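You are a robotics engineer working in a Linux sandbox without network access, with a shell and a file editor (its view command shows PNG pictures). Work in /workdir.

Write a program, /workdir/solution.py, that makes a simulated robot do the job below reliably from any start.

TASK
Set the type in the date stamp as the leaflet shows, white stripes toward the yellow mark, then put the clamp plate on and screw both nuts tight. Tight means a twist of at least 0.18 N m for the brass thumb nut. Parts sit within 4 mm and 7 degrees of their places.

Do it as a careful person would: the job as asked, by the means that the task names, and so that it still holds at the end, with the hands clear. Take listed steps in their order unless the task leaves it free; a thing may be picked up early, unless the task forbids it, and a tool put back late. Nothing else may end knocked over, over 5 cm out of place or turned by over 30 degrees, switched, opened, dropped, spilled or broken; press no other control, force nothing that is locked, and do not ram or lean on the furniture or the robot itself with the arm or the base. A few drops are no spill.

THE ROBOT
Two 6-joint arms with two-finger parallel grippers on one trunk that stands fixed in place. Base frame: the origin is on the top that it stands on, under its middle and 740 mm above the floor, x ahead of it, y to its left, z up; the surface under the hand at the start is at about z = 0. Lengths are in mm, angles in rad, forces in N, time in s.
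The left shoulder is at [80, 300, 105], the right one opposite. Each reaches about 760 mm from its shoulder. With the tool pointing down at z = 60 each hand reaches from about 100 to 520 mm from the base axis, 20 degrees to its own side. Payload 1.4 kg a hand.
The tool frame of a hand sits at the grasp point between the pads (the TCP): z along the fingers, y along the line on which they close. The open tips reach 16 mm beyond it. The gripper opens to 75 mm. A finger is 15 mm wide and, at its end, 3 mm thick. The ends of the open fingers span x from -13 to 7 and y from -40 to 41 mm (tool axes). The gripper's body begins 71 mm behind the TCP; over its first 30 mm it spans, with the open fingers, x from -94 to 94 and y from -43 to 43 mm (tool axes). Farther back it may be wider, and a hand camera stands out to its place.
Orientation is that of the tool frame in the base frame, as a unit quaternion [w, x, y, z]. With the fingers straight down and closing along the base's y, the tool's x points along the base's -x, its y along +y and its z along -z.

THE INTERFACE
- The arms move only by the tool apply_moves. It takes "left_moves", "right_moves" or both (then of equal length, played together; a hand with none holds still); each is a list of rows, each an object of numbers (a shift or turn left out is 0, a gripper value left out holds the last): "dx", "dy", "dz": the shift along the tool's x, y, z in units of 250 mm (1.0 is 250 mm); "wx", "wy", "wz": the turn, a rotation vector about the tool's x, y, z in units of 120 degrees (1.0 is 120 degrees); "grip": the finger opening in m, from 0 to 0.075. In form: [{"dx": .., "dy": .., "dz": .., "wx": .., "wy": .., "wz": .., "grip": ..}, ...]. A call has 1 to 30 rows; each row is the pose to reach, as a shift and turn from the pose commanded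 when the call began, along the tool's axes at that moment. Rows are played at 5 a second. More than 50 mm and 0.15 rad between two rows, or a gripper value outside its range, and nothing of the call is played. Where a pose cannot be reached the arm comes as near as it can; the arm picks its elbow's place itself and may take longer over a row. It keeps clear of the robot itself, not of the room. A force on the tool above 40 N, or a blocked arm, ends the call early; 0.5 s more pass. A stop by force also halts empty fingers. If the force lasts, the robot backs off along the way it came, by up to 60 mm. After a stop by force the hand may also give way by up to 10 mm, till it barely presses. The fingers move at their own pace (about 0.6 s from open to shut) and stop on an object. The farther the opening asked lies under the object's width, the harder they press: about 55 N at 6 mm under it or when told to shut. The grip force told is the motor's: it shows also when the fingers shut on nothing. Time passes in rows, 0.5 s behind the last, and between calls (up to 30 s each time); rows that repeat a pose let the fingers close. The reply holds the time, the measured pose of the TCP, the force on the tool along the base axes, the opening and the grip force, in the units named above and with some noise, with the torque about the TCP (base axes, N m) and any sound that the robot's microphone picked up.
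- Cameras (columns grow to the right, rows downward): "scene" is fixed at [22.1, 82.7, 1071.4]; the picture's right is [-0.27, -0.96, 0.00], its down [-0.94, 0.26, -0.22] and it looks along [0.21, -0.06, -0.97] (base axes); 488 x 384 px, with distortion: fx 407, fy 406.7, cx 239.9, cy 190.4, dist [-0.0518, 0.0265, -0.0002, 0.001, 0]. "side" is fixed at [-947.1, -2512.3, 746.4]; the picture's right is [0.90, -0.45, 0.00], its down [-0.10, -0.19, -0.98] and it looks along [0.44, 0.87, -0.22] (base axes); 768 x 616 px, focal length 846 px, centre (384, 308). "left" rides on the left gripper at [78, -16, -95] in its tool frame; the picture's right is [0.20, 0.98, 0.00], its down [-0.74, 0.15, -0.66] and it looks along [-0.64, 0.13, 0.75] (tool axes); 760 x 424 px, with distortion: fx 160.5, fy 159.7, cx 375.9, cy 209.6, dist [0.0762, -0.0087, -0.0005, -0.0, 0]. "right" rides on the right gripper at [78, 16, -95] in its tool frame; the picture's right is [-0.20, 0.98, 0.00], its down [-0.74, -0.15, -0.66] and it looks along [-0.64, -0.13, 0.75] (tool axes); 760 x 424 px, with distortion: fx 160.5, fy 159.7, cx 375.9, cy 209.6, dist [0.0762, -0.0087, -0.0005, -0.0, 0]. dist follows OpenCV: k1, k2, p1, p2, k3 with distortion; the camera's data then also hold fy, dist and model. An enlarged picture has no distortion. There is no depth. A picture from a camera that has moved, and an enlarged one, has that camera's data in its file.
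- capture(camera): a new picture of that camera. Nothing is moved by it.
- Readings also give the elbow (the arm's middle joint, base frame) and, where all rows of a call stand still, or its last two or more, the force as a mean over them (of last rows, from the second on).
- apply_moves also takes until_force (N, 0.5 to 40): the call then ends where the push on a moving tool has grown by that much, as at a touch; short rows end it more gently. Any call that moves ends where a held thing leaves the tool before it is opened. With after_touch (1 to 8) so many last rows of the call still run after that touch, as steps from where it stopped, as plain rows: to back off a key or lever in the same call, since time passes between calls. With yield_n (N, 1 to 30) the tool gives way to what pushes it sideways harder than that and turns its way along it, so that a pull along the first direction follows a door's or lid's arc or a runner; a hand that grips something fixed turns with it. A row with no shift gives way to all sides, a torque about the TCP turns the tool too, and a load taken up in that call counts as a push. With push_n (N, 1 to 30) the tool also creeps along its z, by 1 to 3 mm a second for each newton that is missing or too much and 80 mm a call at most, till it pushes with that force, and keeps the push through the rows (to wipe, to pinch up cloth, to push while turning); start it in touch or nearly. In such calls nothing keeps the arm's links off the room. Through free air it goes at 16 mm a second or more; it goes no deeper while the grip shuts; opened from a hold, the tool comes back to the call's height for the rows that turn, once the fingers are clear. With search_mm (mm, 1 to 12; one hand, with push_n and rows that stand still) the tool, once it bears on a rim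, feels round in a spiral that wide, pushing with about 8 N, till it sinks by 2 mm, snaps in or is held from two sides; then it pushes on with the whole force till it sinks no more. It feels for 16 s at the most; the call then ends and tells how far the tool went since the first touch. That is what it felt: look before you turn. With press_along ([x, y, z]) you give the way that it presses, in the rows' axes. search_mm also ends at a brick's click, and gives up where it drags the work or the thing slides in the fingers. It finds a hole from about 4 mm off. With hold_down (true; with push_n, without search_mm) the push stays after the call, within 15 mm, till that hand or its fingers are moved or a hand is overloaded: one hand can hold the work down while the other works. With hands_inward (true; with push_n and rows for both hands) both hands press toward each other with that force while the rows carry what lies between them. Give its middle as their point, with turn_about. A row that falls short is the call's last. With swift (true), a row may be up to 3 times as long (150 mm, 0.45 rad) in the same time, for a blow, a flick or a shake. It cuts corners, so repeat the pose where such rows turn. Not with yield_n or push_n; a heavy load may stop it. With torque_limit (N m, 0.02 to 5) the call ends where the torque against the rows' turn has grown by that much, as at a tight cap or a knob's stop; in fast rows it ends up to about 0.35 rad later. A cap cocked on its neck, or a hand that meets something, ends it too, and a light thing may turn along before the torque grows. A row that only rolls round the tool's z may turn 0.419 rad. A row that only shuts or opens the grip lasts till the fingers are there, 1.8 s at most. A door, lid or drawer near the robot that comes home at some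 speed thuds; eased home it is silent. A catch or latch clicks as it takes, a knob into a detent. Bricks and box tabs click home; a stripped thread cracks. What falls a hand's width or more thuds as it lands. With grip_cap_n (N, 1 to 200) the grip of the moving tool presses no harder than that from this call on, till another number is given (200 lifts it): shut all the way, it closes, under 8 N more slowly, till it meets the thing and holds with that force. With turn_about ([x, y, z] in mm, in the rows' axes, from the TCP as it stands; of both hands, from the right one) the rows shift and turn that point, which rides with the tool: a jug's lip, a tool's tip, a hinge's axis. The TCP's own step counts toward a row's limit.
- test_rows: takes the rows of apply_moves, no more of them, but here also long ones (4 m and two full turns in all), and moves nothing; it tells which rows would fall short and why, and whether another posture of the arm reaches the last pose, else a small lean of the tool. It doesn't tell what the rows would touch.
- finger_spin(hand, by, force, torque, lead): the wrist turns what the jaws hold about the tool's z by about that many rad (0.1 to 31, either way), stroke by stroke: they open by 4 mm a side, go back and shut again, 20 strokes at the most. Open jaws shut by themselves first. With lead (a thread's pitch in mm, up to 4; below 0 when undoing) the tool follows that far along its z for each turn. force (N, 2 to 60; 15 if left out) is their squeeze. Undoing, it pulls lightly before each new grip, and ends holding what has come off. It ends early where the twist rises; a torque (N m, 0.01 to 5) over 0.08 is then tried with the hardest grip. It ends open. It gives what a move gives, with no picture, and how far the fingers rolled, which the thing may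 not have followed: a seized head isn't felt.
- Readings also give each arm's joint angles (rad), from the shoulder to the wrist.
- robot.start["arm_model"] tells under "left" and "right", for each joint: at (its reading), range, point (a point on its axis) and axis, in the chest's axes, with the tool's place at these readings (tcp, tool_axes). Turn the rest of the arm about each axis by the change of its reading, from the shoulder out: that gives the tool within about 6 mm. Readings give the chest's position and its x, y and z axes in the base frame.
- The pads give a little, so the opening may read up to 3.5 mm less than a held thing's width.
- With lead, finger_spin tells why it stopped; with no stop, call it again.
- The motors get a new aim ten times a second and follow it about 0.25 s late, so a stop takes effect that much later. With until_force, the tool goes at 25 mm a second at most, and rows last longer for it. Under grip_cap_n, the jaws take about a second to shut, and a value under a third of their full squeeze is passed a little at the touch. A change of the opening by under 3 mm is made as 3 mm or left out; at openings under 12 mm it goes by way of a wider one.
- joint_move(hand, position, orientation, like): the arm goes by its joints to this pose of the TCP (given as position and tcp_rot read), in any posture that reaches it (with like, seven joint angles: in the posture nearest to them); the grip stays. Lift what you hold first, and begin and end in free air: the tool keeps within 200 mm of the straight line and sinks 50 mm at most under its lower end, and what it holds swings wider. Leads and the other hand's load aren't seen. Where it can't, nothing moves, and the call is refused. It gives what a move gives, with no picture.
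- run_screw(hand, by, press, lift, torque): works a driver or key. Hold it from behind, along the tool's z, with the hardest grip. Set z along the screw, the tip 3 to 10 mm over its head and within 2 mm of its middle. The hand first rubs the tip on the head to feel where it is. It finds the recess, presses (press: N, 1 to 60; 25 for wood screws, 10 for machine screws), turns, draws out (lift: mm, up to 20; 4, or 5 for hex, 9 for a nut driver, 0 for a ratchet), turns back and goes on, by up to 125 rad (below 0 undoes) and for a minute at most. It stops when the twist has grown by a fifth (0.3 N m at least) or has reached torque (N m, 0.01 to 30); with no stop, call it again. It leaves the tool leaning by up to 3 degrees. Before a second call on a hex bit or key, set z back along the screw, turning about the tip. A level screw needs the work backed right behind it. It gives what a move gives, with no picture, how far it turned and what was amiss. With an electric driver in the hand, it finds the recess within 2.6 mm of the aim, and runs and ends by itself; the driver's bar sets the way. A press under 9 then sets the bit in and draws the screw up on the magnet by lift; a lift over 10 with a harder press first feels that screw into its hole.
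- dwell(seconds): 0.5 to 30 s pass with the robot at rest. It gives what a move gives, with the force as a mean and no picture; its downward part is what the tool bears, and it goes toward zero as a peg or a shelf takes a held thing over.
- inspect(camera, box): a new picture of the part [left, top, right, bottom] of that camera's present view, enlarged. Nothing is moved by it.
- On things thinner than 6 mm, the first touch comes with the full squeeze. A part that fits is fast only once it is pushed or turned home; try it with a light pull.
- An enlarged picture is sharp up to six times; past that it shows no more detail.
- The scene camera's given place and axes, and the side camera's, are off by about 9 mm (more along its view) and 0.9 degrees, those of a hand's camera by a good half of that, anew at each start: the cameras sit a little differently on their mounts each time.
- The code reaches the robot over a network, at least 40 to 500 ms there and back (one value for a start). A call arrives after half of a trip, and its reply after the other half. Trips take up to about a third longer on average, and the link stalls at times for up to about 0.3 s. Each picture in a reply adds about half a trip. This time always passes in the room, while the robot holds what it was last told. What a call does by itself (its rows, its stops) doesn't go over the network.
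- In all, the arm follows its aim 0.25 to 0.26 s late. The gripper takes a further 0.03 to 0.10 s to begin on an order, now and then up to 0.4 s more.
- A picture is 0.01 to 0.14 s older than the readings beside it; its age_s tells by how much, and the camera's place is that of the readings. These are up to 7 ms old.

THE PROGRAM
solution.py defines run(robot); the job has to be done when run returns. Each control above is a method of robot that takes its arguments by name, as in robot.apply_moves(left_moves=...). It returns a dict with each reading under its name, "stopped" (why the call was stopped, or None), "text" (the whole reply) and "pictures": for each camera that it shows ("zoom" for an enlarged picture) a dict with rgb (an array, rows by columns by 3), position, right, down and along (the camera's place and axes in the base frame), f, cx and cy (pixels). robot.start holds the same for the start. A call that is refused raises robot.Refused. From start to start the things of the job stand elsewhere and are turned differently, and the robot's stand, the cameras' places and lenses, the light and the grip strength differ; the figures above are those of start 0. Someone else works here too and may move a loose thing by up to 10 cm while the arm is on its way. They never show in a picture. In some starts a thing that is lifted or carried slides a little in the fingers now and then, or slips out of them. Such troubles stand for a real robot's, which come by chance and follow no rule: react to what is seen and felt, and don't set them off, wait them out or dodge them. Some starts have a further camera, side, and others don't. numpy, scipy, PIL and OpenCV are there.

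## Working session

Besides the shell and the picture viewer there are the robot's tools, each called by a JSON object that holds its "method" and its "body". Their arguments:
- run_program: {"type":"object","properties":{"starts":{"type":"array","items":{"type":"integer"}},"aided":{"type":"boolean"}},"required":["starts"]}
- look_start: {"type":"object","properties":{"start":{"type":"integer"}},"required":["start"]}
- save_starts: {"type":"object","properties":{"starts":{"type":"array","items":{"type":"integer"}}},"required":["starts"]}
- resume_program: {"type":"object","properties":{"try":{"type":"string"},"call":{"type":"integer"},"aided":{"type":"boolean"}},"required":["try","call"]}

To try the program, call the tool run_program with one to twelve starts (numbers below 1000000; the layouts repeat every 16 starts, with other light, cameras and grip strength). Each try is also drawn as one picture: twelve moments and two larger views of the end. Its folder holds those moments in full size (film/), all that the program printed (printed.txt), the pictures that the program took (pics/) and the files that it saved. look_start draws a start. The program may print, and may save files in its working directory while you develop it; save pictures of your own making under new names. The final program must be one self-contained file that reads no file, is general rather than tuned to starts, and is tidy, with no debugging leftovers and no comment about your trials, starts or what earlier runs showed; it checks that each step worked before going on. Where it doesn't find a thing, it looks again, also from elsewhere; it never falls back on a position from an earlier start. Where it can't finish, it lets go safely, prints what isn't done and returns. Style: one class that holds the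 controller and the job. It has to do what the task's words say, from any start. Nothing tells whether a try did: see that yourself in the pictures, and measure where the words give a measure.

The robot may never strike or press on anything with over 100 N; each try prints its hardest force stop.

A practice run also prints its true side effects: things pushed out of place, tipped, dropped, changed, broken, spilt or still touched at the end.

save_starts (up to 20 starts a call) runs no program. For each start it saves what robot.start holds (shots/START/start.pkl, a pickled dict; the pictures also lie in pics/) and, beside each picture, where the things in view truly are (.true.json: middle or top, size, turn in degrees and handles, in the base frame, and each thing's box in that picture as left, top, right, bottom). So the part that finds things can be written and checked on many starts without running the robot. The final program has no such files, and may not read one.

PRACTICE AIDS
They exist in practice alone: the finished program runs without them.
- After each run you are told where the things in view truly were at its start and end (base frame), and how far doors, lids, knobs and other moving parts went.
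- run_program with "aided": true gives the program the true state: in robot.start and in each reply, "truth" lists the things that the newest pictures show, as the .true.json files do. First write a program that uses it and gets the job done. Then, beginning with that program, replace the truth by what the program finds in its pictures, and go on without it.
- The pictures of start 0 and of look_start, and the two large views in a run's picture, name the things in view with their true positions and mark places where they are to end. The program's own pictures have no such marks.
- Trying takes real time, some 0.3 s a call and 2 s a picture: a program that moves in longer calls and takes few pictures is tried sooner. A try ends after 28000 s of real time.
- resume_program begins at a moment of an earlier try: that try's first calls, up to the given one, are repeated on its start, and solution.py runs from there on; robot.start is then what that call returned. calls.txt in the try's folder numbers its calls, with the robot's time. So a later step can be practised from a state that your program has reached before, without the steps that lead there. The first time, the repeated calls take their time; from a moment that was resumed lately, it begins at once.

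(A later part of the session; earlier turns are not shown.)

View /workdir/v/m.png

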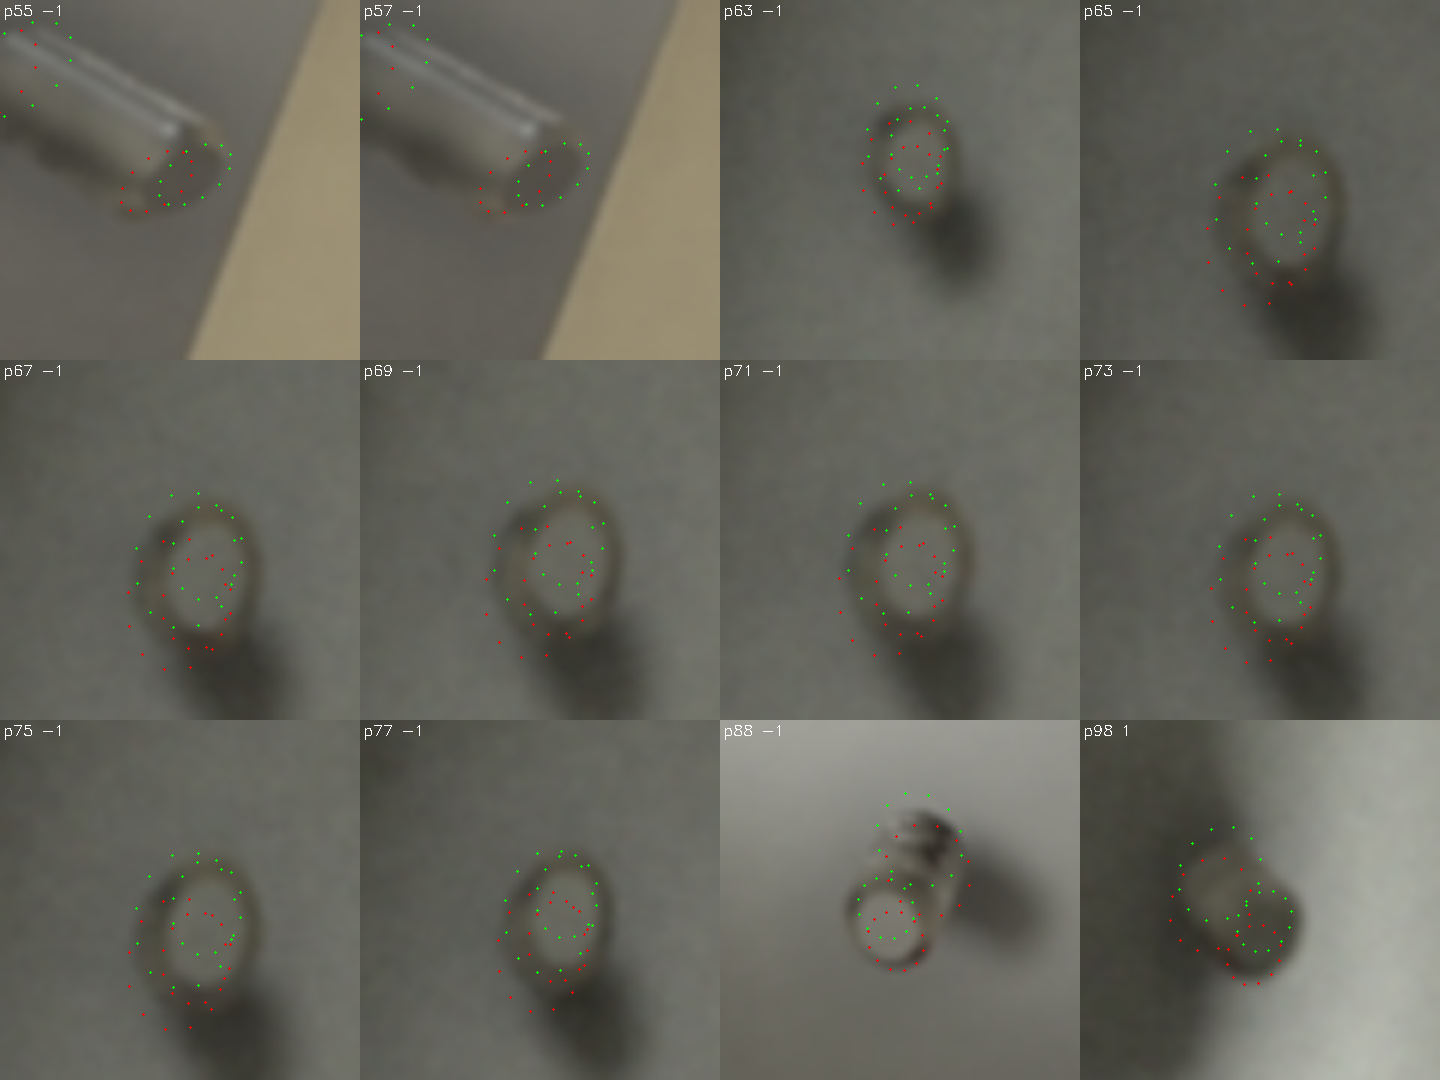

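```bash
cd /workdir && wc -l src/*.py && cat src/a_math.py
```

```text
  299 src/a_math.py
  614 src/b_see.py
  329 src/c_move.py
  271 src/d_job.py
  106 src/z_debug.py
 1619 total
"""Set the type in the date stamp, put the clamp plate on and screw both nuts tight.

One Kalman filter holds the poses of the parts together with the errors of the cameras and of the
joint readings; it is fed by fitting the parts' outlines to enlarged pictures.  A small planner
chooses hand and grasp, and sets a part down to take it anew where no single grasp will do.
Lengths are in mm, angles in rad, and poses are 4 x 4 matrices.
"""
import itertools
from types import SimpleNamespace as Record

import cv2
import numpy as np
from numpy.linalg import inv, norm
from scipy.spatial import ConvexHull
from scipy.spatial.transform import Rotation

X, Y, Z = np.eye(3)
SAME = np.eye(4)


# ---------------------------------------------------------------------------------- geometry

def pose(shift=(0, 0, 0), turn=(0, 0, 0)):
    result = np.eye(4)
    result[:3, :3] = cv2.Rodrigues(np.array(turn, float))[0]
    result[:3, 3] = shift
    return result


def moved(frame, step):
    """The frame after a step (shift, rotation vector) along its own axes."""
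    return frame @ pose(step[:3], step[3:])


def between(first, second):
    """The step that takes one frame to another."""
    change = inv(first) @ second
    return np.r_[change[:3, 3], Rotation.from_matrix(change[:3, :3]).as_rotvec()]


def adjoint(local):
    """The matrix that turns a small step of a frame into that of a frame riding on it."""
    result = np.kron(np.eye(2), local[:3, :3].T)
    result[:3, 3:] = local[:3, :3].T @ np.cross(local[:3, 3], np.eye(3))
    return result


def carry(frame, points):
    return np.asarray(points) @ np.swapaxes(frame[..., :3, :3], -1, -2) + frame[..., None, :3, 3]


def unit(vectors):
    return vectors / norm(vectors, axis=-1, keepdims=True)


def spins(count):
    return np.array([pose(turn=2 * np.pi * k / count * Z) for k in range(count)])


def box(xs, ys, zs):
    return np.array(list(itertools.product(xs, ys, zs)), float)


def ring(radius, height, count=24):
    return carry(spins(count), [[radius, 0, height]])[:, 0]


def solid(points):
    """The planes (outward normal, offset) that bound the convex hull of the points."""
    return np.unique(ConvexHull(points).equations.round(5), axis=0)


def entry(planes, eye, points, margin=0.0):
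    """Where rays from the eye enter a solid: 1 at the points, infinite where they miss it."""
    gap = margin - planes @ np.r_[eye, 1]
    rate = (points - eye) @ planes[:, :3].T + 1e-9
    first = np.where(rate < 0, gap / rate, 0).max(-1)
    last = np.where(rate > 0, gap / rate, np.inf).min(-1)
    return np.where(first < last, first, np.inf)


# --------------------------------------------------------------------------------- the robot

UPPER_ARM, FOREARM, WRIST, HAND, OFFSET = 264.0, (245.0, 0.0, 60.0), 73.95, 166.3, 44.0
LINKS = [((0, 0, 0), Z), ((20, 0, 0), Y), ((0, 0, UPPER_ARM), Y), (FOREARM, Y),
         ((WRIST, 0, 0), Z), ((0, 0, 0), X)]
FLANGE = pose((HAND, 0, -OFFSET), np.pi / 2 * Y)
DOWN = pose(turn=np.pi * Y)
JOINT_ZERO = np.array([0, 0, np.pi / 2, 0, np.pi / 2, 0])
JOINT_SIGNS = {"left": (-1, 1, 1, 1, 1, -1), "right": (1, 1, 1, 1, -1, 1)}
# First guess of reading minus command for falling and for rising joints; refined as the arm moves.
JOINT_LAG = 1e-3 * np.array([[4, 13, 11, 9, 7, 6], [-4, -9, -9, -7, -6, -6]])
FOLDED = np.array([0, -0.35, 0.32, 1.25, 0, 0])
# A finger's cross sections: z, least and greatest x, thickness.
FINGER = [(16, -5.5, 5.1, 2.9), (13.6, -8.3, 5.15, 3.3), (-9, -25.7, 5.7, 7), (-50, -58, 10, 21),
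          (-71, -90, 10, 21)]


def arm_frames(base, joints):
    """The frames of the six joints and of the tool, for one posture or many."""
    joints = np.asarray(joints)
    frames = [base]
    for k, (offset, axis) in enumerate(LINKS):
        angle = joints[..., k, None, None]
        cross = np.pad(np.cross(np.eye(3), axis), (0, 1))
        frames.append(frames[-1] @ (pose(offset) + np.sin(angle) * cross
                                    + (1 - np.cos(angle)) * (cross @ cross)))
    return frames[1:] + [frames[-1] @ FLANGE]


def arm_joints(base, tool):
    """The elbow-up posture for one tool pose or many; NaN beyond the arm's length."""
    along, across = tool[..., :3, 2], tool[..., :3, 0]
    centre = tool[..., :3, 3] - HAND * along - OFFSET * across - base[:3, 3]
    swing = np.arctan2(centre[..., 1], centre[..., 0])
    ahead = np.stack([np.cos(swing), np.sin(swing), 0 * swing], -1)
    aside = np.cross(Z, ahead)
    bend = np.arcsin(np.clip((along * aside).sum(-1), -1, 1))
    pitch = np.arctan2(-along[..., 2], (along * ahead).sum(-1))
    out = norm(centre[..., :2], axis=-1) - LINKS[1][0][0] - WRIST * np.cos(pitch)
    up = centre[..., 2] + WRIST * np.sin(pitch)
    span = np.hypot(out, up)
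    cosine = (UPPER_ARM ** 2 + span ** 2 - norm(FOREARM) ** 2) / (2 * UPPER_ARM * span)
    shoulder = np.arctan2(out, up) - np.arccos(np.where(abs(cosine) < 1, cosine, np.nan))
    forearm = np.arctan2(FOREARM[2], FOREARM[0]) - np.arctan2(
        up - UPPER_ARM * np.cos(shoulder), out - UPPER_ARM * np.sin(shoulder))
    below = -np.sin(pitch)[..., None] * ahead - np.cos(pitch)[..., None] * Z
    roll = np.arctan2((across * np.cross(along, below)).sum(-1), (across * below).sum(-1))
    return np.stack([swing, shoulder, forearm - shoulder, pitch - forearm, bend, roll], -1)


def finger_points(sections, side, gap):
    return np.vstack([box((back, front), side * (gap / 2 + np.array([0, thick])), [z])
                      for z, back, front, thick in sections])


def hand_spheres(side, gap):
    """Spheres (x, y, z, radius) in the tool frame that cover fingers, gripper and camera."""
    finger = [(3.5, 14.5, 1.5), (-4.5, 14.5, 1.5), (3, 7, 2.7), (-4, 7, 2.7), (-11, 7, 2.7),
              (2, -4, 4), (-8, -4, 4), (-18, -4, 4), (1, -19, 7), (-13, -19, 7), (-27, -19, 7),
              (0, -38, 11), (-20, -38, 11), (-40, -38, 11), (-4, -58, 14), (-34, -58, 14),
              (-64, -60, 14)]
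    spheres = [(x, s * (gap / 2 + 0.8 * r), z, r) for s in (-1, 1) for x, z, r in finger]
    spheres += [(x, y, -90, 23) for x in (-74, -44, -12) for y in (-24, 24)]
    spheres += [(-OFFSET, 0, -128, 40), (10, -8 * side, -132, 16), (45, -12 * side, -118, 16),
                (80, -16 * side, -97, 20)]
    return np.array(spheres)


# --------------------------------------------------------------------------------- the parts

SLOT_FLOOR, HOLDER_TOP, STUD_TOP, STUD_X, SLOT_Y = 20.0, 30.0, 47.0, 103.0, 15.0
BLOCK_HEIGHT, PLATE_THICKNESS, NUT_HEIGHT = 33.0, 7.0, 14.0
# The leaflet's steps: the red row away from the yellow mark, then the blue one, each from the
# left as seen from the mark.
ROWS = {"red": SLOT_Y, "blue": -SLOT_Y}
BLOCK_LENGTHS = {"year": 36, "month": 28, "day": 19, "word": 46}
# The short blocks go in first, while there is room beside them for the fingers.
SETTING_ORDER = ("day", "month", "year", "word")
# For each kind of edge: the mix of red, green and blue that drops across it from inside to
# outside, and how large a drop is a clear one, as a share of the picture's brightness.
EDGE_KINDS = {"red": ((1, -1.15, 0), 0.15), "blue": ((-1, 0, 1), 0.15),
              "brass": ((0.5, 0.5, -1.25), 0.15), "dark": ((-0.33, -0.33, -0.33), 0.25),
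              "hollow": ((-0.33, -0.33, -0.33), 0.07), "rim": ((0.33, 0.33, 0.33), 0.1),
              "crease": ((0.33, 0.33, 0.33), 0.1)}


def tints(rgb, level):
    """For each colour of the parts, where the pixels have it."""
    red, green, blue = np.moveaxis(np.log(rgb + 8), -1, 0)
    return {"red": (red - green > 0.45) & (green - blue < 0.45), "blue": blue - red > 0.25,
            "brass": (green - blue > 0.7) & (red - green < 0.7),
            "dark": rgb.mean(-1) < 0.65 * level}


def hull_edges(points, kind):
    """Edges of a convex body; each is in outline where just one of its faces is seen."""
    hull = ConvexHull(points)
    faces = hull.equations
    return [(*points[np.delete(hull.simplices[i], k)], faces[i], faces[j],
             faces[i, :3] + faces[j, :3], kind)
            for i, others in enumerate(hull.neighbors) for k, j in enumerate(others)
            if i < j and faces[i, :3] @ faces[j, :3] < 0.999]


def flat_edges(corners, kind):
    """Edges of a polygon that lies in a top face."""
    top, never = np.r_[Z, -corners[0, 2]], np.array([0, 0, 0, -1])
    return [(a, b, top, never, (a + b) / 2 - corners.mean(0), kind)
            for a, b in zip(corners, np.roll(corners, 1, 0))]


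def make_shape(colour, bodies, edges, spacing, rounding=0.0):
    """A union of convex bodies with points along its edges."""
    samples = []
    for a, b, *rest in edges:
        count = max(1, round(norm(b - a) / spacing))
        samples += [(a + (b - a) * (k + 0.5) / count, (b - a) / count, *rest) for k in range(count)]
    point, stride, face, other_face, outward, kind = map(np.array, zip(*samples))
    corners = np.vstack(bodies)
    low, high = corners.min(0) - rounding, corners.max(0) + rounding
    return Record(colour=colour, corners=corners, rounding=rounding, top=bodies[0][:, 2].max(),
                  centre=(low + high) / 2, radius=norm(high - low) / 2,
                  solids=[solid(body) - [0, 0, 0, rounding] for body in bodies],
                  bounds=solid(corners) - [0, 0, 0, rounding], point=point, stride=stride,
                  face=face, other_face=other_face, outward=outward, kind=kind,
                  grasps=[], rests=[SAME], twins=SAME[None], mark=None)


def make_grasps(closing, width, point, pinch, leans):
    """Grasps that put the tool's point `pinch` on `point`, leaning about the closing line."""
    return [Record(tool=pose(point, turn * Z) @ pose(turn=np.radians(lean) * Y) @ DOWN
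                   @ pose(-np.array(pinch)), width=width)
            for turn in closing for lean in leans]


def block_shape(colour, length):
    inner = np.array([-1, 1]) * (length / 2 - 0.8)
    bodies = [box(inner, (-8.2, 8.2), (0.8, 9.2)), box(inner, (-6.2, 6.2), (0.8, BLOCK_HEIGHT - 0.8))]
    shape = make_shape(colour, bodies, [e for b in bodies for e in hull_edges(b, colour)], 1.6, 0.8)
    leans = (0, -12, 12, 24, 34, 42, 48, -24, -42, 66, -66, 132, -132, 156, -156, 180)
    shape.grasps = (make_grasps((0, np.pi), 14, (0, 0, 23), (-5, 0, 8), leans)
                    + make_grasps((np.pi / 2, -np.pi / 2), length, (0, 0, 17), (0, 0, 13), leans))
    lying = [(1.66 * X), (-1.66 * X), (np.pi / 2 * Y), (-np.pi / 2 * Y), (np.pi * X)]
    for turn in lying:
        points = carry(pose(turn=turn), shape.corners)
        shape.rests.append(pose((*-points.mean(0)[:2], 0.8 - points[:, 2].min()), turn))
    shape.mark = Record(y=7.1, half=0.3 * length, z=23, plain=14, height=4.5, mix=(0, 1, 0))
    return shape


def nut_shape():
    body = np.vstack([ring(12.9, 0), ring(12.9, NUT_HEIGHT - 2), ring(12.3, NUT_HEIGHT)])
    edges = hull_edges(body, "brass") + flat_edges(ring(3.3, NUT_HEIGHT, 12), "crease")
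    edges += flat_edges(ring(12.3, NUT_HEIGHT), "crease")
    shape = make_shape("brass", [body], edges, 2)
    shape.grasps = make_grasps([0], 26, (0, 0, 7), (0, 0, 12), (0, -12, 12, 24, 34, 42, 48, -24, -42))
    shape.rests.append(pose((0, 0, 12.8), np.pi / 2 * Y) @ pose(-7 * Z))
    shape.twins = spins(24)
    return shape


def plate_shape():
    spans = [((-122, -66), (-29, 29)), ((66, 122), (-29, 29)), ((-122, 122), (-29, -22.75)),
             ((-122, 122), (22.75, 29)), ((-122, 122), (-7.25, 7.25))]
    bodies = [box(xs, ys, (0, PLATE_THICKNESS)) for xs, ys in spans]
    shape = make_shape("dark", bodies, [e for b in bodies for e in hull_edges(b, "dark")], 3.5)
    shape.grasps = make_grasps([0], 58, (0, 0, 1.5), (0, 0, 16), (0, -10, 10, 20, -20, 30))
    shape.twins = spins(2)
    return shape


def holder_shape():
    def rectangle(xs, ys):
        return box(xs, ys, [HOLDER_TOP])[[0, 1, 3, 2]]
    edges = flat_edges(rectangle((-122, 122), (-31, 31)), "rim")
    for y in ROWS.values():
        edges += flat_edges(rectangle((-66, 66), (y - 9.8, y + 9.8)), "hollow")
    studs = [box((x - 3, x + 3), (-3, 3), (HOLDER_TOP, STUD_TOP)) for x in (-STUD_X, STUD_X)]
    shape = make_shape("grey", [box((-122, 122), (-31, 31), (0, HOLDER_TOP)), *studs], edges, 3)
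    shape.grasps = make_grasps((0, np.pi), 62, (0, 0, 8), (-3, 0, 16), (0, -12, 12, 24))
    shape.mark = Record(y=31.3, half=52, z=12, plain=26, height=10, mix=(0, 1, -1))
    return shape


def fingertip_shape(gap):
    bodies = [finger_points(FINGER[:3], side, gap) for side in (-1, 1)]
    edges = [e for b in bodies for e in hull_edges(b, "dark") if max(e[0][2], e[1][2]) > 0]
    return make_shape("dark", bodies, edges, 0.8)


def lattice(xs, ys, z, weights):
    """Template points for a search: x, y, z and the weights of greyness and of darkness."""
    return [(x, y, z, *weights) for x in xs for y in ys]


def slab_template(z, weights):
    xs = np.linspace(-112, 112, 9)
    against = -0.9 * np.array(weights)
    return np.array(lattice(xs, (-24, 0, 24), z, weights) + lattice(xs, (-42, 42), z, against)
                    + lattice((-134, 134), np.linspace(-24, 24, 5), z, against))


def leaflet_template():
    """A pale sheet that slopes up from the table, with rows of dark pictures on it."""
    xs = np.linspace(-190, 190, 11)
    rows = [(xs, z, (0.5, -0.5)) for z in (18, 96, 140)]
    rows += [(xs, 208, (0.5, 0)), ((-70, -40, -10, 20, 85, 115, 145, 175), 60, (0, 1.6)),
             ((125, 155, 185), 178, (0, 1.2))]
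    sheet = [point for row, z, weights in rows for point in lattice(row, [0.59 * z - 96], z, weights)]
    return np.array(sheet + lattice(xs, [-114], 0, (-1.4, 0))
                    + lattice((-232, 232), (-95, -70), 0, (-1.6, 0)))


LEAFLET = np.vstack([box((-210, 210), (-97, 97), [0]), box((-210, 210), (55, 70), [266])])
POLE_FOOT = np.vstack([ring(50, 0, 12), ring(50, 90, 12)])
POLE = np.vstack([ring(32, 90, 8), ring(26, 750, 8) - 80 * X])
```

```bash
cd /workdir && cat src/b_see.py
```

```text
class DateStampJob:
    """The controller (estimating, seeing, moving, planning) and the job that is done with it."""

    def __init__(self, robot):
        self.robot = robot
        self.random = np.random.default_rng(0)
        self.covariance = np.zeros((0, 0))
        self.nodes = []
        self.lenses = robot.start["pictures"]
        place = self.given_pose(self.lenses["scene"])
        self.cameras = {"scene": self.add_node("scene camera", None, place, 12, 0.013)}
        self.arms = [self.add_arm("left", 1), self.add_arm("right", -1)]
        self.holder = self.add_part("holder", holder_shape(), [])
        self.blocks = []
        for colour, y in ROWS.items():
            ends = dict(zip(BLOCK_LENGTHS, np.cumsum(list(BLOCK_LENGTHS.values()))))
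            for name in SETTING_ORDER:
                length = BLOCK_LENGTHS[name]
                place = pose((ends[name] - length / 2 - max(ends.values()) / 2, y, SLOT_FLOOR))
                self.blocks.append(self.add_part(f"{colour} {name} block",
                                                 block_shape(colour, length), [place]))
        self.plate = self.add_part("clamp plate", plate_shape(), [pose(HOLDER_TOP * Z)])
        studs = [pose((x, 0, HOLDER_TOP + PLATE_THICKNESS)) for x in (-STUD_X, STUD_X)]
        self.nuts = [self.add_part(f"nut {k}", nut_shape(), studs) for k in (1, 2)]
        self.parts = [self.holder, *self.blocks, self.plate, *self.nuts]
        # Fixed obstacles: bounding planes and the distance to keep from them.
        self.fixtures = {"pole foot": (solid(POLE_FOOT), 6), "pole": (solid(POLE), 10)}
        for arm in self.arms:
            plate = carry(arm.base, box((-37, 37), (-101, 101), (-105, -93)))
            self.fixtures[arm.name + " plate"] = (solid(plate), 3)
        self.leaflet = None
        self.table = None
        self.tight = []

    # ------------------------------------------------------------------------- estimating

    def add_state(self, deviations):
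        known = len(self.covariance)
        self.covariance = np.pad(self.covariance, (0, len(deviations)))
        self.covariance[known:, known:] = np.diag(np.square(deviations))
        return slice(known, known + len(deviations))

    def add_node(self, name, parent, local, shift_error, turn_error):
        """A frame whose pose on its parent (a part, an arm, or None for the base) is estimated."""
        state = self.add_state(np.repeat([shift_error, turn_error], 3))
        node = Record(name=name, parent=parent, local=local, state=state)
        self.nodes.append(node)
        return node

    def add_part(self, name, shape, places):
        part = self.add_node(name, None, SAME, 1, 1)
        vars(part).update(shape=shape, places=places, known=False, facing=0, failures=[])
        return part

    def add_arm(self, name, side):
        ranges = np.delete(self.robot.start["arm_model"][name]["range"], 2, 0)
        lowest, highest = np.sort((ranges.T - JOINT_ZERO) * JOINT_SIGNS[name], 0)
        lowest[2] = -1.08    # the elbow stays bent
        arm = Record(name=name, side=side, base=pose((60, 300 * side, 105)), lowest=lowest,
                     highest=highest, offset=np.zeros(6), drift=np.zeros(6),
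                     offsets=self.add_state([0.03] * 6), drifts=self.add_state([0.004] * 6),
                     lag=JOINT_LAG.copy(), rising=np.ones(6, int), held=None, astray=True)
        self.read(arm, self.robot.start)
        arm.command = arm.reading
        arm.pictured = (arm.reading, arm.rising)
        arm.mount = pose((77.8, -16.1 * side, -95.1))
        along = unit(np.array([-0.643, 0.1335 * side, 0.7543]))
        right = unit(np.cross(along, Z))
        arm.mount[:3, :3] = np.c_[right, np.cross(along, right), along]
        self.cameras[name] = self.add_node(name + " camera", arm, arm.mount, 4.5, 0.007)
        return arm

    def read(self, arm, reply):
        tool = pose(reply[arm.name + "_position"])
        tool[:3, :3] = Rotation.from_quat(np.roll(reply[arm.name + "_tcp_rot"], -1)).as_matrix()
        arm.reading = arm_joints(arm.base, tool)
        arm.gap, arm.angles = reply[arm.name + "_finger_gap"], reply[arm.name + "_joint angles"]

    @staticmethod
    def posture(arm):
        """The true joint angles as far as they are known."""
        return arm.reading + arm.offset + arm.drift

    def where(self, node):
        """The pose of a part, a camera or an arm's tool in the base frame."""
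        if node is None:
            return SAME
        if hasattr(node, "reading"):
            return arm_frames(node.base, self.posture(node))[-1]
        return self.where(node.parent) @ node.local

    def sensitivity(self, node):
        """How that pose changes with the filter's state."""
        result = np.zeros((6, len(self.covariance)))
        if hasattr(node, "reading"):
            *frames, tool = arm_frames(node.base, self.posture(node))
            result[:, node.offsets] = result[:, node.drifts] = np.transpose(
                [adjoint(inv(frame) @ tool)[:, 3:] @ axis for frame, (_, axis) in zip(frames, LINKS)])
        elif node is not None:
            result = adjoint(node.local) @ self.sensitivity(node.parent)
            if node.state is not None:
                result[:, node.state] += np.eye(6)
        return result

    def expectation(self, part, camera):
        """A part's pose as seen from a camera, with its sensitivity and its covariance."""
        seen = inv(self.where(camera)) @ self.where(part)
        slope = self.sensitivity(part) - adjoint(seen) @ self.sensitivity(camera)
        return seen, slope, slope @ self.covariance @ slope.T

    def loosen(self, part, deviations, forget=False):
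        """Add doubt to a part's pose: shifts and turns along and about its parent's axes."""
        if forget:
            self.covariance[part.state] = 0
            self.covariance[:, part.state] = 0
        axes = np.kron(np.eye(2), part.local[:3, :3])
        self.covariance[part.state, part.state] += axes.T @ np.diag(np.square(deviations)) @ axes

    def attach(self, part, parent, place, deviations):
        """Note that a part now rides on `parent`, at about this pose in the base frame."""
        part.parent, part.local, part.known = parent, inv(self.where(parent)) @ place, True
        self.loosen(part, deviations, forget=True)

    def relabel(self, part, twin):
        """Describe a part by a frame in which it looks the same."""
        part.local = part.local @ twin
        self.covariance[part.state] = adjoint(twin) @ self.covariance[part.state]
        self.covariance[:, part.state] = self.covariance[:, part.state] @ adjoint(twin).T

    def absorb(self, part, camera, fit):
        """The iterated Kalman update with a fitted outline."""
        total = np.zeros(len(self.covariance))
        for _ in range(3):
            seen, slope, spread = self.expectation(part, camera)
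            gain = self.covariance @ slope.T @ inv(np.eye(6) + fit.information @ spread)
            step = gain @ (fit.information @ (between(seen, fit.seen) + slope @ total) + fit.pull) - total
            total += step
            for node in self.nodes:
                node.local = moved(node.local, step[node.state])
            for arm in self.arms:
                arm.offset, arm.drift = arm.offset + step[arm.offsets], arm.drift + step[arm.drifts]
        self.covariance -= gain @ fit.information @ slope @ self.covariance
        self.covariance = (self.covariance + self.covariance.T) / 2

    def age(self, arm):
        """Sag and backlash change with the posture and with the way that each joint last went."""
        reading, rising = arm.pictured
        travel = norm(arm.reading - reading)
        kept = np.exp(-travel)
        arm.drift = kept * arm.drift
        self.covariance[arm.drifts] *= kept
        self.covariance[:, arm.drifts] *= kept
        self.covariance[arm.drifts, arm.drifts] += np.diag(
            0.004 ** 2 * (1 - kept ** 2 + (rising != arm.rising)) + min(travel + 0.0005, 0.0015) ** 2)
        arm.pictured = (arm.reading, arm.rising)

    # ----------------------------------------------------------------------------- seeing

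    @staticmethod
    def given_pose(picture):
        result = pose(picture["position"])
        axes = np.c_[picture["right"], picture["down"], picture["along"]]
        result[:3, :3] = Rotation.from_matrix(axes).as_matrix()
        return result

    def lens_pixels(self, name, points):
        """Where points in a camera's frame lie in its plain, distorted picture."""
        lens = self.lenses[name]
        matrix = np.array([[lens["f"], 0, lens["cx"]], [0, lens.get("fy", lens["f"]), lens["cy"]], Z])
        rays = np.c_[np.clip(points[:, :2] / np.maximum(points[:, 2:], 1), -2, 2), np.ones(len(points))]
        return cv2.projectPoints(rays, np.zeros(3), np.zeros(3), matrix,
                                 np.array(lens.get("dist", [0] * 5), float))[0][:, 0]

    def photo(self, name, points=None, border=0, corner=None):
        """An undistorted picture: of all in view, enlarged round some points, or of one corner."""
        camera = self.cameras[name]
        size = np.array(self.lenses[name]["rgb"].shape[1::-1])
        low, high = np.zeros(2), size
        if corner is not None:
            low = 0.44 * size * corner
            high = low + 0.56 * size
        if points is not None:
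            points = np.vstack([points + step for step in np.r_[np.eye(3), -np.eye(3)] * border])
            pixels = np.clip(self.lens_pixels(name, carry(inv(self.where(camera)), points)), 0, size)
            half = size * np.clip((np.ptp(pixels, axis=0) / size).max(), 1 / 6, 1) / 2
            middle = np.clip((pixels.min(0) + pixels.max(0)) / 2, half, size - half)
            low, high = middle - half, middle + half
        reply = self.robot.inspect(camera=name, box=[int(v) for v in (*low, *high)])
        picture = reply["pictures"]["zoom"]
        arm = camera.parent
        if arm is not None:
            arm.reading = arm_joints(arm.base, self.given_pose(picture) @ inv(arm.mount))
            self.age(arm)
        rgb = cv2.GaussianBlur(picture["rgb"].astype(np.float32), (0, 0), 0.7)
        return Record(name=name, camera=camera, rgb=rgb, f=picture["f"],
                      level=np.percentile(rgb.mean(2), 65), size=np.array(rgb.shape[1::-1]),
                      centre=np.array([picture["cx"], picture["cy"]]))

    @staticmethod
    def pixels(view, points):
        return points[..., :2] / np.maximum(points[..., 2:], 1) * view.f + view.centre

    @staticmethod
    def sample(image, pixels):
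        grid = pixels.reshape(len(pixels), -1, 2).astype(np.float32)
        values = cv2.remap(image, grid, None, cv2.INTER_LINEAR, borderMode=cv2.BORDER_REPLICATE)
        return values.reshape(pixels.shape[:-1] + image.shape[2:])

    def ground(self, view, pixel, height):
        """The point at that height in the base frame which a pixel shows."""
        camera = self.where(view.camera)
        ray = camera[:3, :3] @ np.r_[(pixel - view.centre) / view.f, 1]
        return camera[:3, 3] + ray * (height - camera[2, 3]) / min(ray[2], -1e-3)

    def behind_robot(self, camera, points, margin=0):
        """Which points a camera can't see for the arms, its own fingers or the pole."""
        eye = self.where(camera)[:3, 3]
        rays, lengths = unit(points - eye), norm(points - eye, axis=1)
        hidden = np.zeros(len(points), bool)
        for name in ("pole", "pole foot"):
            hidden |= entry(self.fixtures[name][0], eye, points, margin) < 1
        for arm in self.arms:
            centres, radii = self.spheres(arm, self.posture(arm), arm.gap)
            if camera.parent is arm:
                keep = (norm(centres - eye, axis=1) > radii + 55) & (radii > 20)
                centres, radii = centres[keep], radii[keep]
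                to_tool = inv(self.where(arm))
                for side, sections in itertools.product((-1, 1), (FINGER[:3], FINGER[2:])):
                    planes = solid(finger_points(sections, side, arm.gap))
                    hidden |= entry(planes @ to_tool, eye, points, 1.2) < 1
            along = rays @ (centres - eye).T
            near = ((centres - eye) ** 2).sum(1) - along ** 2 < (radii + margin) ** 2
            hidden |= (near & (along > 0) & (along < lengths[:, None])).any(1)
        return hidden

    def hidden(self, part, camera, points):
        """Which points are covered, or stand against something of the part's own colour."""
        if part.state is None:
            return np.zeros(len(points), bool)
        eye = self.where(camera)[:3, 3]
        hidden = self.behind_robot(camera, points)
        if "leaflet" in self.fixtures:
            hidden |= entry(self.fixtures["leaflet"][0], eye, points) < 1
        for other in self.parts:
            if other.known and other is not part:
                to_other = inv(self.where(other))
                limit = np.inf if other.shape.colour == part.shape.colour else 1
                for planes in other.shape.solids:
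                    hidden |= entry(planes @ to_other, eye, points, 0.8) < limit
        return hidden

    def outline(self, part, view, seen):
        """The points of a part's outline that a picture should show if it has this pose."""
        shape, eye = part.shape, inv(seen)[:, 3]
        keep = (shape.face @ eye > 0) != (shape.other_face @ eye > 0)
        point, kind = shape.point[keep], shape.kind[keep]
        across = np.cross(unit(point - eye[:3]), shape.stride[keep])
        out = unit(across) * np.sign((across * shape.outward[keep]).sum(1))[:, None]
        point = point + shape.rounding * out
        probe = point + 0.7 * out
        free = np.all([entry(planes, eye[:3], probe) == np.inf for planes in shape.solids], 0)
        in_camera = carry(seen, point)
        pixel = self.pixels(view, in_camera)
        keep = ((free | (kind != shape.colour)) & (in_camera[:, 2] > 15)
                & (pixel > 4).all(1) & (pixel < view.size - 5).all(1))
        scale = view.f / np.maximum(in_camera[:, 2], 1)
        weight = np.minimum(norm(across, axis=1) * scale / 4, 1)
        whole = weight[free | (kind != shape.colour)].sum()
        keep[keep] = ~self.hidden(part, view.camera, carry(self.where(view.camera) @ seen, probe[keep]))
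        normal = (out @ seen[:3, :3].T)[keep, :2]
        scale = scale[keep] / norm(normal, axis=1)
        slope = np.c_[out, np.cross(point, out)][keep] * scale[:, None]
        if shape.colour == "brass":
            slope[:, 5] = 0
        return Record(pixel=pixel[keep], normal=unit(normal), slope=slope, scale=scale,
                      kind=kind[keep], weight=weight[keep], share=weight[keep].sum() / whole)

    def edge_scores(self, view, outline, reach):
        """Along each outline point's normal: how clear an edge is at each pixel, and its exact place."""
        steps = np.arange(-reach - 3, reach + 4)
        normal = outline.normal[:, None, None]
< truncated lines 282-365 >
...iew):
        """See on which long side the stripe or yellow mark is, and count that side as -y."""
        mark, place = part.shape.mark, self.where(part)
        if mark is None:
            return
        seen = inv(self.where(view.camera)) @ place
        eye = inv(seen)[:3, 3]
        side = np.sign(eye[1])
        heights = [mark.plain, *(mark.z + mark.height * np.linspace(-0.75, 0.75, 7))]
        points = np.array([box(np.linspace(-mark.half, mark.half, 15), [side * mark.y], [z]) for z in heights])
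        pixels = self.pixels(view, carry(seen, points))
        clear = ~self.hidden(part, view.camera, carry(place, points).reshape(-1, 3)).reshape(points.shape[:2])
        clear = (clear & (pixels > 2).all(2) & (pixels < view.size - 3).all(2)).all(0)
        if abs(eye[1]) < mark.y or clear.sum() < 7:
            return
        lengthwise = unit(pixels[-1, -1] - pixels[-1, 0])
        thickness = abs((pixels[-2, 7] - pixels[2, 7]) @ (lengthwise[::-1] * [1, -1]))
        lines = np.median(np.log(self.sample(view.rgb, pixels[:, clear]) + 8) @ mark.mix, axis=1)
        contrast = lines[1:].max() - lines[0]
        if contrast > 0.5 and thickness > 3:
            part.facing -= 2 * side
        elif contrast < 0.2 and thickness > 6 and abs(unit(eye)[1]) > 0.3:
            part.facing += side
        if part.facing < 0 and part.parent not in self.arms:
            part.facing *= -1
            self.relabel(part, pose(turn=np.pi * Z))

    def blobs(self, view, colour):
        """Patches of a colour that are about as large as a block or a nut and lie near the table."""
        mask = tints(view.rgb, view.level)[colour].astype(np.uint8)
        eye = self.where(view.camera)[:3, 3]
        join = 2 * int(1.5 * view.f / norm(eye - self.ground(view, view.size / 2, 12)) + 1) + 1
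        mask = cv2.morphologyEx(mask, cv2.MORPH_CLOSE, np.ones((join, join), np.uint8))
        found = []
        for contour in cv2.findContours(mask, cv2.RETR_EXTERNAL, cv2.CHAIN_APPROX_SIMPLE)[0]:
            rim = cv2.convexHull(contour)[:, 0].astype(float)
            middle = (rim.min(0) + rim.max(0)) / 2
            spot = self.ground(view, middle, 12)
            scale = view.f / carry(inv(self.where(view.camera)), [spot])[0, 2]
            area = (cv2.contourArea(contour) + cv2.arcLength(contour, True) / 2) / scale ** 2
            in_reach = min(norm((spot - arm.base[:3, 3])[:2]) for arm in self.arms) < 830 and spot[0] > -130
            printed = entry(self.fixtures["leaflet"][0], eye, spot[None], -8)[0] < 1
            if 70 < area < 6000 and in_reach and not printed:
                found.append(Record(rim=rim, middle=middle, spot=spot, scale=scale))
        return found

    def guesses(self, view, blob, parts):
        """Which of these parts, resting how, would look like the blob: (misfit, part, pose), best first."""
        fan = ring(1, 0)[:, :2]
        extent = (blob.rim @ fan.T).max(0) + 0.5
        to_camera = inv(self.where(view.camera))
        result = []
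        for part in parts:
            shape = part.shape
            for rest in shape.rests:
                places = spins(48) @ rest
                height = carry(rest, [shape.centre])[0, 2]
                places[:, :2, 3] += self.ground(view, blob.middle, height)[:2]
                pixels = self.pixels(view, carry(to_camera @ places, shape.corners))
                excess = extent - (pixels @ fan.T).max(1) - shape.rounding * blob.scale
                shift = excess @ fan * 2 / len(fan)
                excess -= shift @ fan.T
                excess -= np.clip(excess.mean(1, keepdims=True), -1.5, 1.5)
                misfit = excess.std(1) / blob.scale + abs(excess.mean(1)) / blob.scale / 2
                best = misfit.argmin()
                places[best, :3, 3] += (self.ground(view, blob.middle + shift[best], height)
                                        - self.ground(view, blob.middle, height))
                result.append((misfit[best] + 0.8 * (rest[2, 2] < 0.9), part, places[best]))
        return sorted(result, key=lambda guess: guess[0])

    def try_guess(self, part, view, place, error):
        """Fit a part that is supposed to rest at about this place."""
        seen = inv(self.where(view.camera)) @ place
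        slope = adjoint(seen) @ self.sensitivity(view.camera)
        axes = np.kron(np.eye(2), place[:3, :3])
        spread = axes.T @ np.diag(np.square([error, error, 0.5, 0.01, 0.01, error / part.shape.radius])) @ axes
        ray = np.r_[unit(inv(seen)[:3, 3]), 0, 0, 0]
        doubt = slope @ self.covariance @ slope.T
        spread[3:, 3:] += doubt[3:, 3:]
        return self.fit(part, view, seen, spread + 2 * np.outer(ray, ray) * np.trace(doubt[:3, :3]))

    def accept_guess(self, part, view, place, fit):
        """Take over a fit that was made from a guess: the part was moved if it isn't where it was."""
        seen, _, spread = self.expectation(part, view.camera)
        twin = min(spins(2), key=lambda twin: norm(between(seen, fit.seen @ twin)[3:]))
        if part in self.nuts:
            twin = twin @ pose(turn=between(fit.seen @ twin, seen)[5] * Z)
        fit.seen, turn = fit.seen @ twin, adjoint(twin)
        fit.information, fit.pull = turn @ fit.information @ turn.T, turn @ fit.pull
        offset = between(seen, fit.seen)
        doubt = spread + inv(fit.information + np.diag(np.repeat([0.01, 30], 3)))
        if not part.known or offset @ inv(doubt) @ offset > 25:
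            for other in self.loose():
                if norm(self.where(other)[:3, 3] - place[:3, 3]) < 12:
                    other.known = False
            self.attach(part, None, place @ twin, (40, 40, 0.4, 0.004, 0.004, 0.3))
            part.facing = 0
        self.absorb(part, view.camera, fit)
        self.read_mark(part, view)

    def loose(self):
        return [part for part in self.parts if part.known and part.parent is None]

    def whole(self, view, blob, colour):
        """Whether a blob is neither cut by the picture's border nor partly covered."""
        rim = blob.rim + 2.5 * blob.scale * unit(blob.rim - blob.middle + 1e-6)
        if (rim < 1).any() or (rim > view.size - 2).any():
            return False
        points = np.array([self.ground(view, pixel, 6) for pixel in rim])
        eye = self.where(view.camera)[:3, 3]
        covered = any((entry(part.shape.solids[0] @ inv(self.where(part)), eye, points, -3) < 1).any()
                      for part in self.parts if part.known and part.shape.colour != colour)
        margin = 16 if view.name == "scene" else 3
        return not covered and not self.behind_robot(view.camera, points, margin).any()

    def identify(self, view, blob, colour):
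        """Make out which part a blob of an enlarged picture is, and take its pose; gives the part."""
        parts = [p for p in self.parts if p.shape.colour == colour and (p.parent is None or not p.known)]
        if colour == "brass":
            parts = sorted(parts, key=lambda p: norm(self.where(p)[:3, 3] - blob.spot) if p.known else 45)[:1]
        trials = []
        for misfit, part, place in self.guesses(view, blob, parts)[:3] * self.whole(view, blob, colour):
            fit = self.try_guess(part, view, place, 1.5) if misfit < 2.5 else None
            if self.convincing(fit) and fit.share > 0.55 and fit.support > 0.75:
                trials.append((fit.support - 0.1 * misfit, part, place, fit))
        if not trials:
            return None
        _, part, place, fit = max(trials, key=lambda trial: trial[0])
        self.accept_guess(part, view, place, fit)
        return part

    def scan(self, view, template, cell, yaws):
        """The places on the table at which a template of greyness and darkness matches best."""
        xs, ys = np.arange(-400, 1150, cell), np.arange(-950, 1000, cell)
        floor = np.stack(np.meshgrid(xs, ys, [0.0], indexing="ij"), -1)[:, :, 0]
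        layers = {}
        for z in sorted({0, *template[:, 2]}):
            points = (floor + z * Z).reshape(-1, 3)
            in_camera = carry(inv(self.where(view.camera)), points)
            pixels = self.pixels(view, in_camera)
            shown = (in_camera[:, 2] > 20) & (pixels > 0).all(1) & (pixels < view.size - 1).all(1)
            shown[shown] = ~self.behind_robot(view.camera, points[shown], 10)
            rgb = np.log(self.sample(view.rgb, pixels.reshape(len(xs), -1, 2)) + 8)
            looks = np.stack([rgb[..., 2] - rgb[..., 0], -rgb.mean(2)], -1)
            shown = shown.reshape(looks.shape[:2])
            if z == 0:
                table = np.median(looks[shown & (norm(floor[..., :2] - (280, 50), axis=2) < 320)], axis=0)
            grey, dark = np.moveaxis(np.clip((looks - table - (0.08, 0.45)) / (0.06, 0.25), -1, 1), -1, 0)
            layers[z] = np.stack([np.minimum(grey, -dark), dark]).astype(np.float32) * shown
        rim = int(np.ceil(norm(template[:, :2], axis=1).max() / cell))
        total = np.zeros((len(yaws), len(xs) - 2 * rim, len(ys) - 2 * rim), np.float32)
        for sums, yaw in zip(total, yaws):
            cells = rim + np.rint(carry(pose(turn=yaw * Z), template[:, :3])[:, :2] / cell).astype(int)
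            for (i, j), (z, *weights) in zip(cells, template[:, 2:]):
                for layer, weight in zip(layers[z], weights):
                    if weight:
                        sums += np.float32(weight) * layer[i:i + sums.shape[0], j:j + sums.shape[1]]
        found, apart = [], int(50 / cell)
        for _ in range(4):
            k, i, j = np.unravel_index(total.argmax(), total.shape)
            found.append((total[k, i, j] / abs(template[:, 3:]).sum(),
                          pose((xs[i + rim], ys[j + rim], 0), yaws[k] * Z)))
            total[:, max(i - apart, 0):i + apart, max(j - apart, 0):j + apart] = -np.inf
        return found

    def find_leaflet(self, view):
        """Find the leaflet, which stands with its back to a wall; tells how well it matched."""
        score, place = self.scan(view, leaflet_template(), 10, np.radians(np.arange(-210, 31, 3)))[0]
        if self.leaflet is None or score > self.leaflet.score:
            self.leaflet = Record(score=score, seen=inv(self.where(view.camera)) @ place)
        return self.leaflet.score

    def map_room(self):
        """Fence off the leaflet, the wall behind it, and all that is well to the side of the things."""
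        place = self.where(self.cameras["scene"]) @ self.leaflet.seen
        self.fixtures["leaflet"] = (solid(LEAFLET) @ inv(place), 12)
        self.fixtures["wall"] = (np.array([[0, -1, 0, 100]]) @ inv(place), 12)
        points = np.vstack([carry(place, box((-190, 190), [-100], [0])), [0, 0, 0],
                            *(arm.base[:3, 3] for arm in self.arms),
                            *(carry(self.where(part), part.shape.corners) for part in self.loose())])
        self.table = solid(np.vstack([points * (1, 1, 0) + z * Z for z in (-900, 900)]))
        for name, way in (("left side", -place[:3, 0]), ("right side", place[:3, 0])):
            self.fixtures[name] = (np.r_[-way, (points @ way).max() + 150][None], 5)

    def discover(self, name):
        """Take a closer look at all that a camera shows and that isn't accounted for."""
        view = self.photo(name)
        for part, weights in ((self.plate, (0, 1)), (self.holder, (1, 0))):
            if not part.known:
                template = slab_template(part.shape.top, weights)
                for score, place in self.scan(view, template, 5, np.radians(np.arange(0, 180, 4))):
                    if score > 0.42 and not part.known:
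                        close = self.photo(name, carry(place, part.shape.corners), 25)
                        fit = self.try_guess(part, close, place, 4)
                        if self.convincing(fit) and fit.share > 0.45 and fit.support > 0.72:
                            self.accept_guess(part, close, place, fit)
        corners = [(0, 0), (0, 1), (1, 0), (1, 1)] if name == "scene" else []
        for corner in [None, *corners]:
            if all(part.known for part in self.blocks + self.nuts):
                break
            view = view if corner is None else self.photo(name, corner=corner)
            for blob, colour in self.strangers(view):
                if self.whole(view, blob, colour):
                    self.notice(self.photo(name, blob.spot[None], 50))

    def strangers(self, view):
        """The blobs of a picture where no part of their colour (nor the yellow mark) is known to be."""
        for colour in ("red", "blue", "brass"):
            for blob in self.blobs(view, colour):
                eye = self.where(view.camera)[:3, 3]
                if all(entry(part.shape.bounds @ inv(self.where(part)), eye, blob.spot[None], 2)[0] == np.inf
                       for part in self.parts if part.known
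                       and (part.shape.colour == colour or (part is self.holder and colour == "brass"))):
                    yield blob, colour

    def notice(self, view):
        for blob, colour in self.strangers(view):
            self.identify(view, blob, colour)

    def close_up(self, name, part, border=10):
        doubt = np.trace(self.expectation(part, self.cameras[name])[2][:3, :3]) ** 0.5
        return self.photo(name, carry(self.where(part), part.shape.corners), border + 2 * doubt)

    def look(self, name, part):
        """Picture a part and refine its pose; tells whether it was made out."""
        view = self.close_up(name, part)
        colour = part.shape.colour
        if part.parent is None and colour in ("red", "blue", "brass"):
            for blob in sorted(self.blobs(view, colour),
                               key=lambda blob: norm(blob.spot - self.where(part)[:3, 3]))[:2]:
                if self.identify(view, blob, colour) is part:
                    return True
        return part.known and self.track(part, view)

    def find_fingertips(self, arm):
        """The fingertips in a hand's picture show how its camera sits."""
        tips = Record(name="fingertips", parent=arm, local=SAME, state=None, shape=fingertip_shape(arm.gap))
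        return self.track(tips, self.close_up(arm.name, tips, 0))

    def spheres(self, arm, joints, gap):
        """Centres and radii of spheres that cover an arm from hand to foot, for one posture or many."""
        frames = arm_frames(arm.base, joints)
        hand = hand_spheres(arm.side, gap)
        links = [(frames[6], hand),
                 (frames[3], np.array([(WRIST, 0, 8, 40), (WRIST, 0, -20, 34), (0, 0, 0, 40)])),
                 (frames[2], np.array([(x, 0, 60, 36) for x in (50, 95, 140, 185)] + [(15, 0, 35, 48)])),
                 (frames[1], np.array([(0, 0, 255, 50)] + [(0, 0, z, 36) for z in (200, 150, 100, 50, 0)])),
                 (frames[0], np.array([(0, 0, -62, 40)]))]
        return (np.concatenate([carry(frame, balls[:, :3]) for frame, balls in links], -2),
                np.concatenate([balls[:, 3] for _, balls in links]))
```

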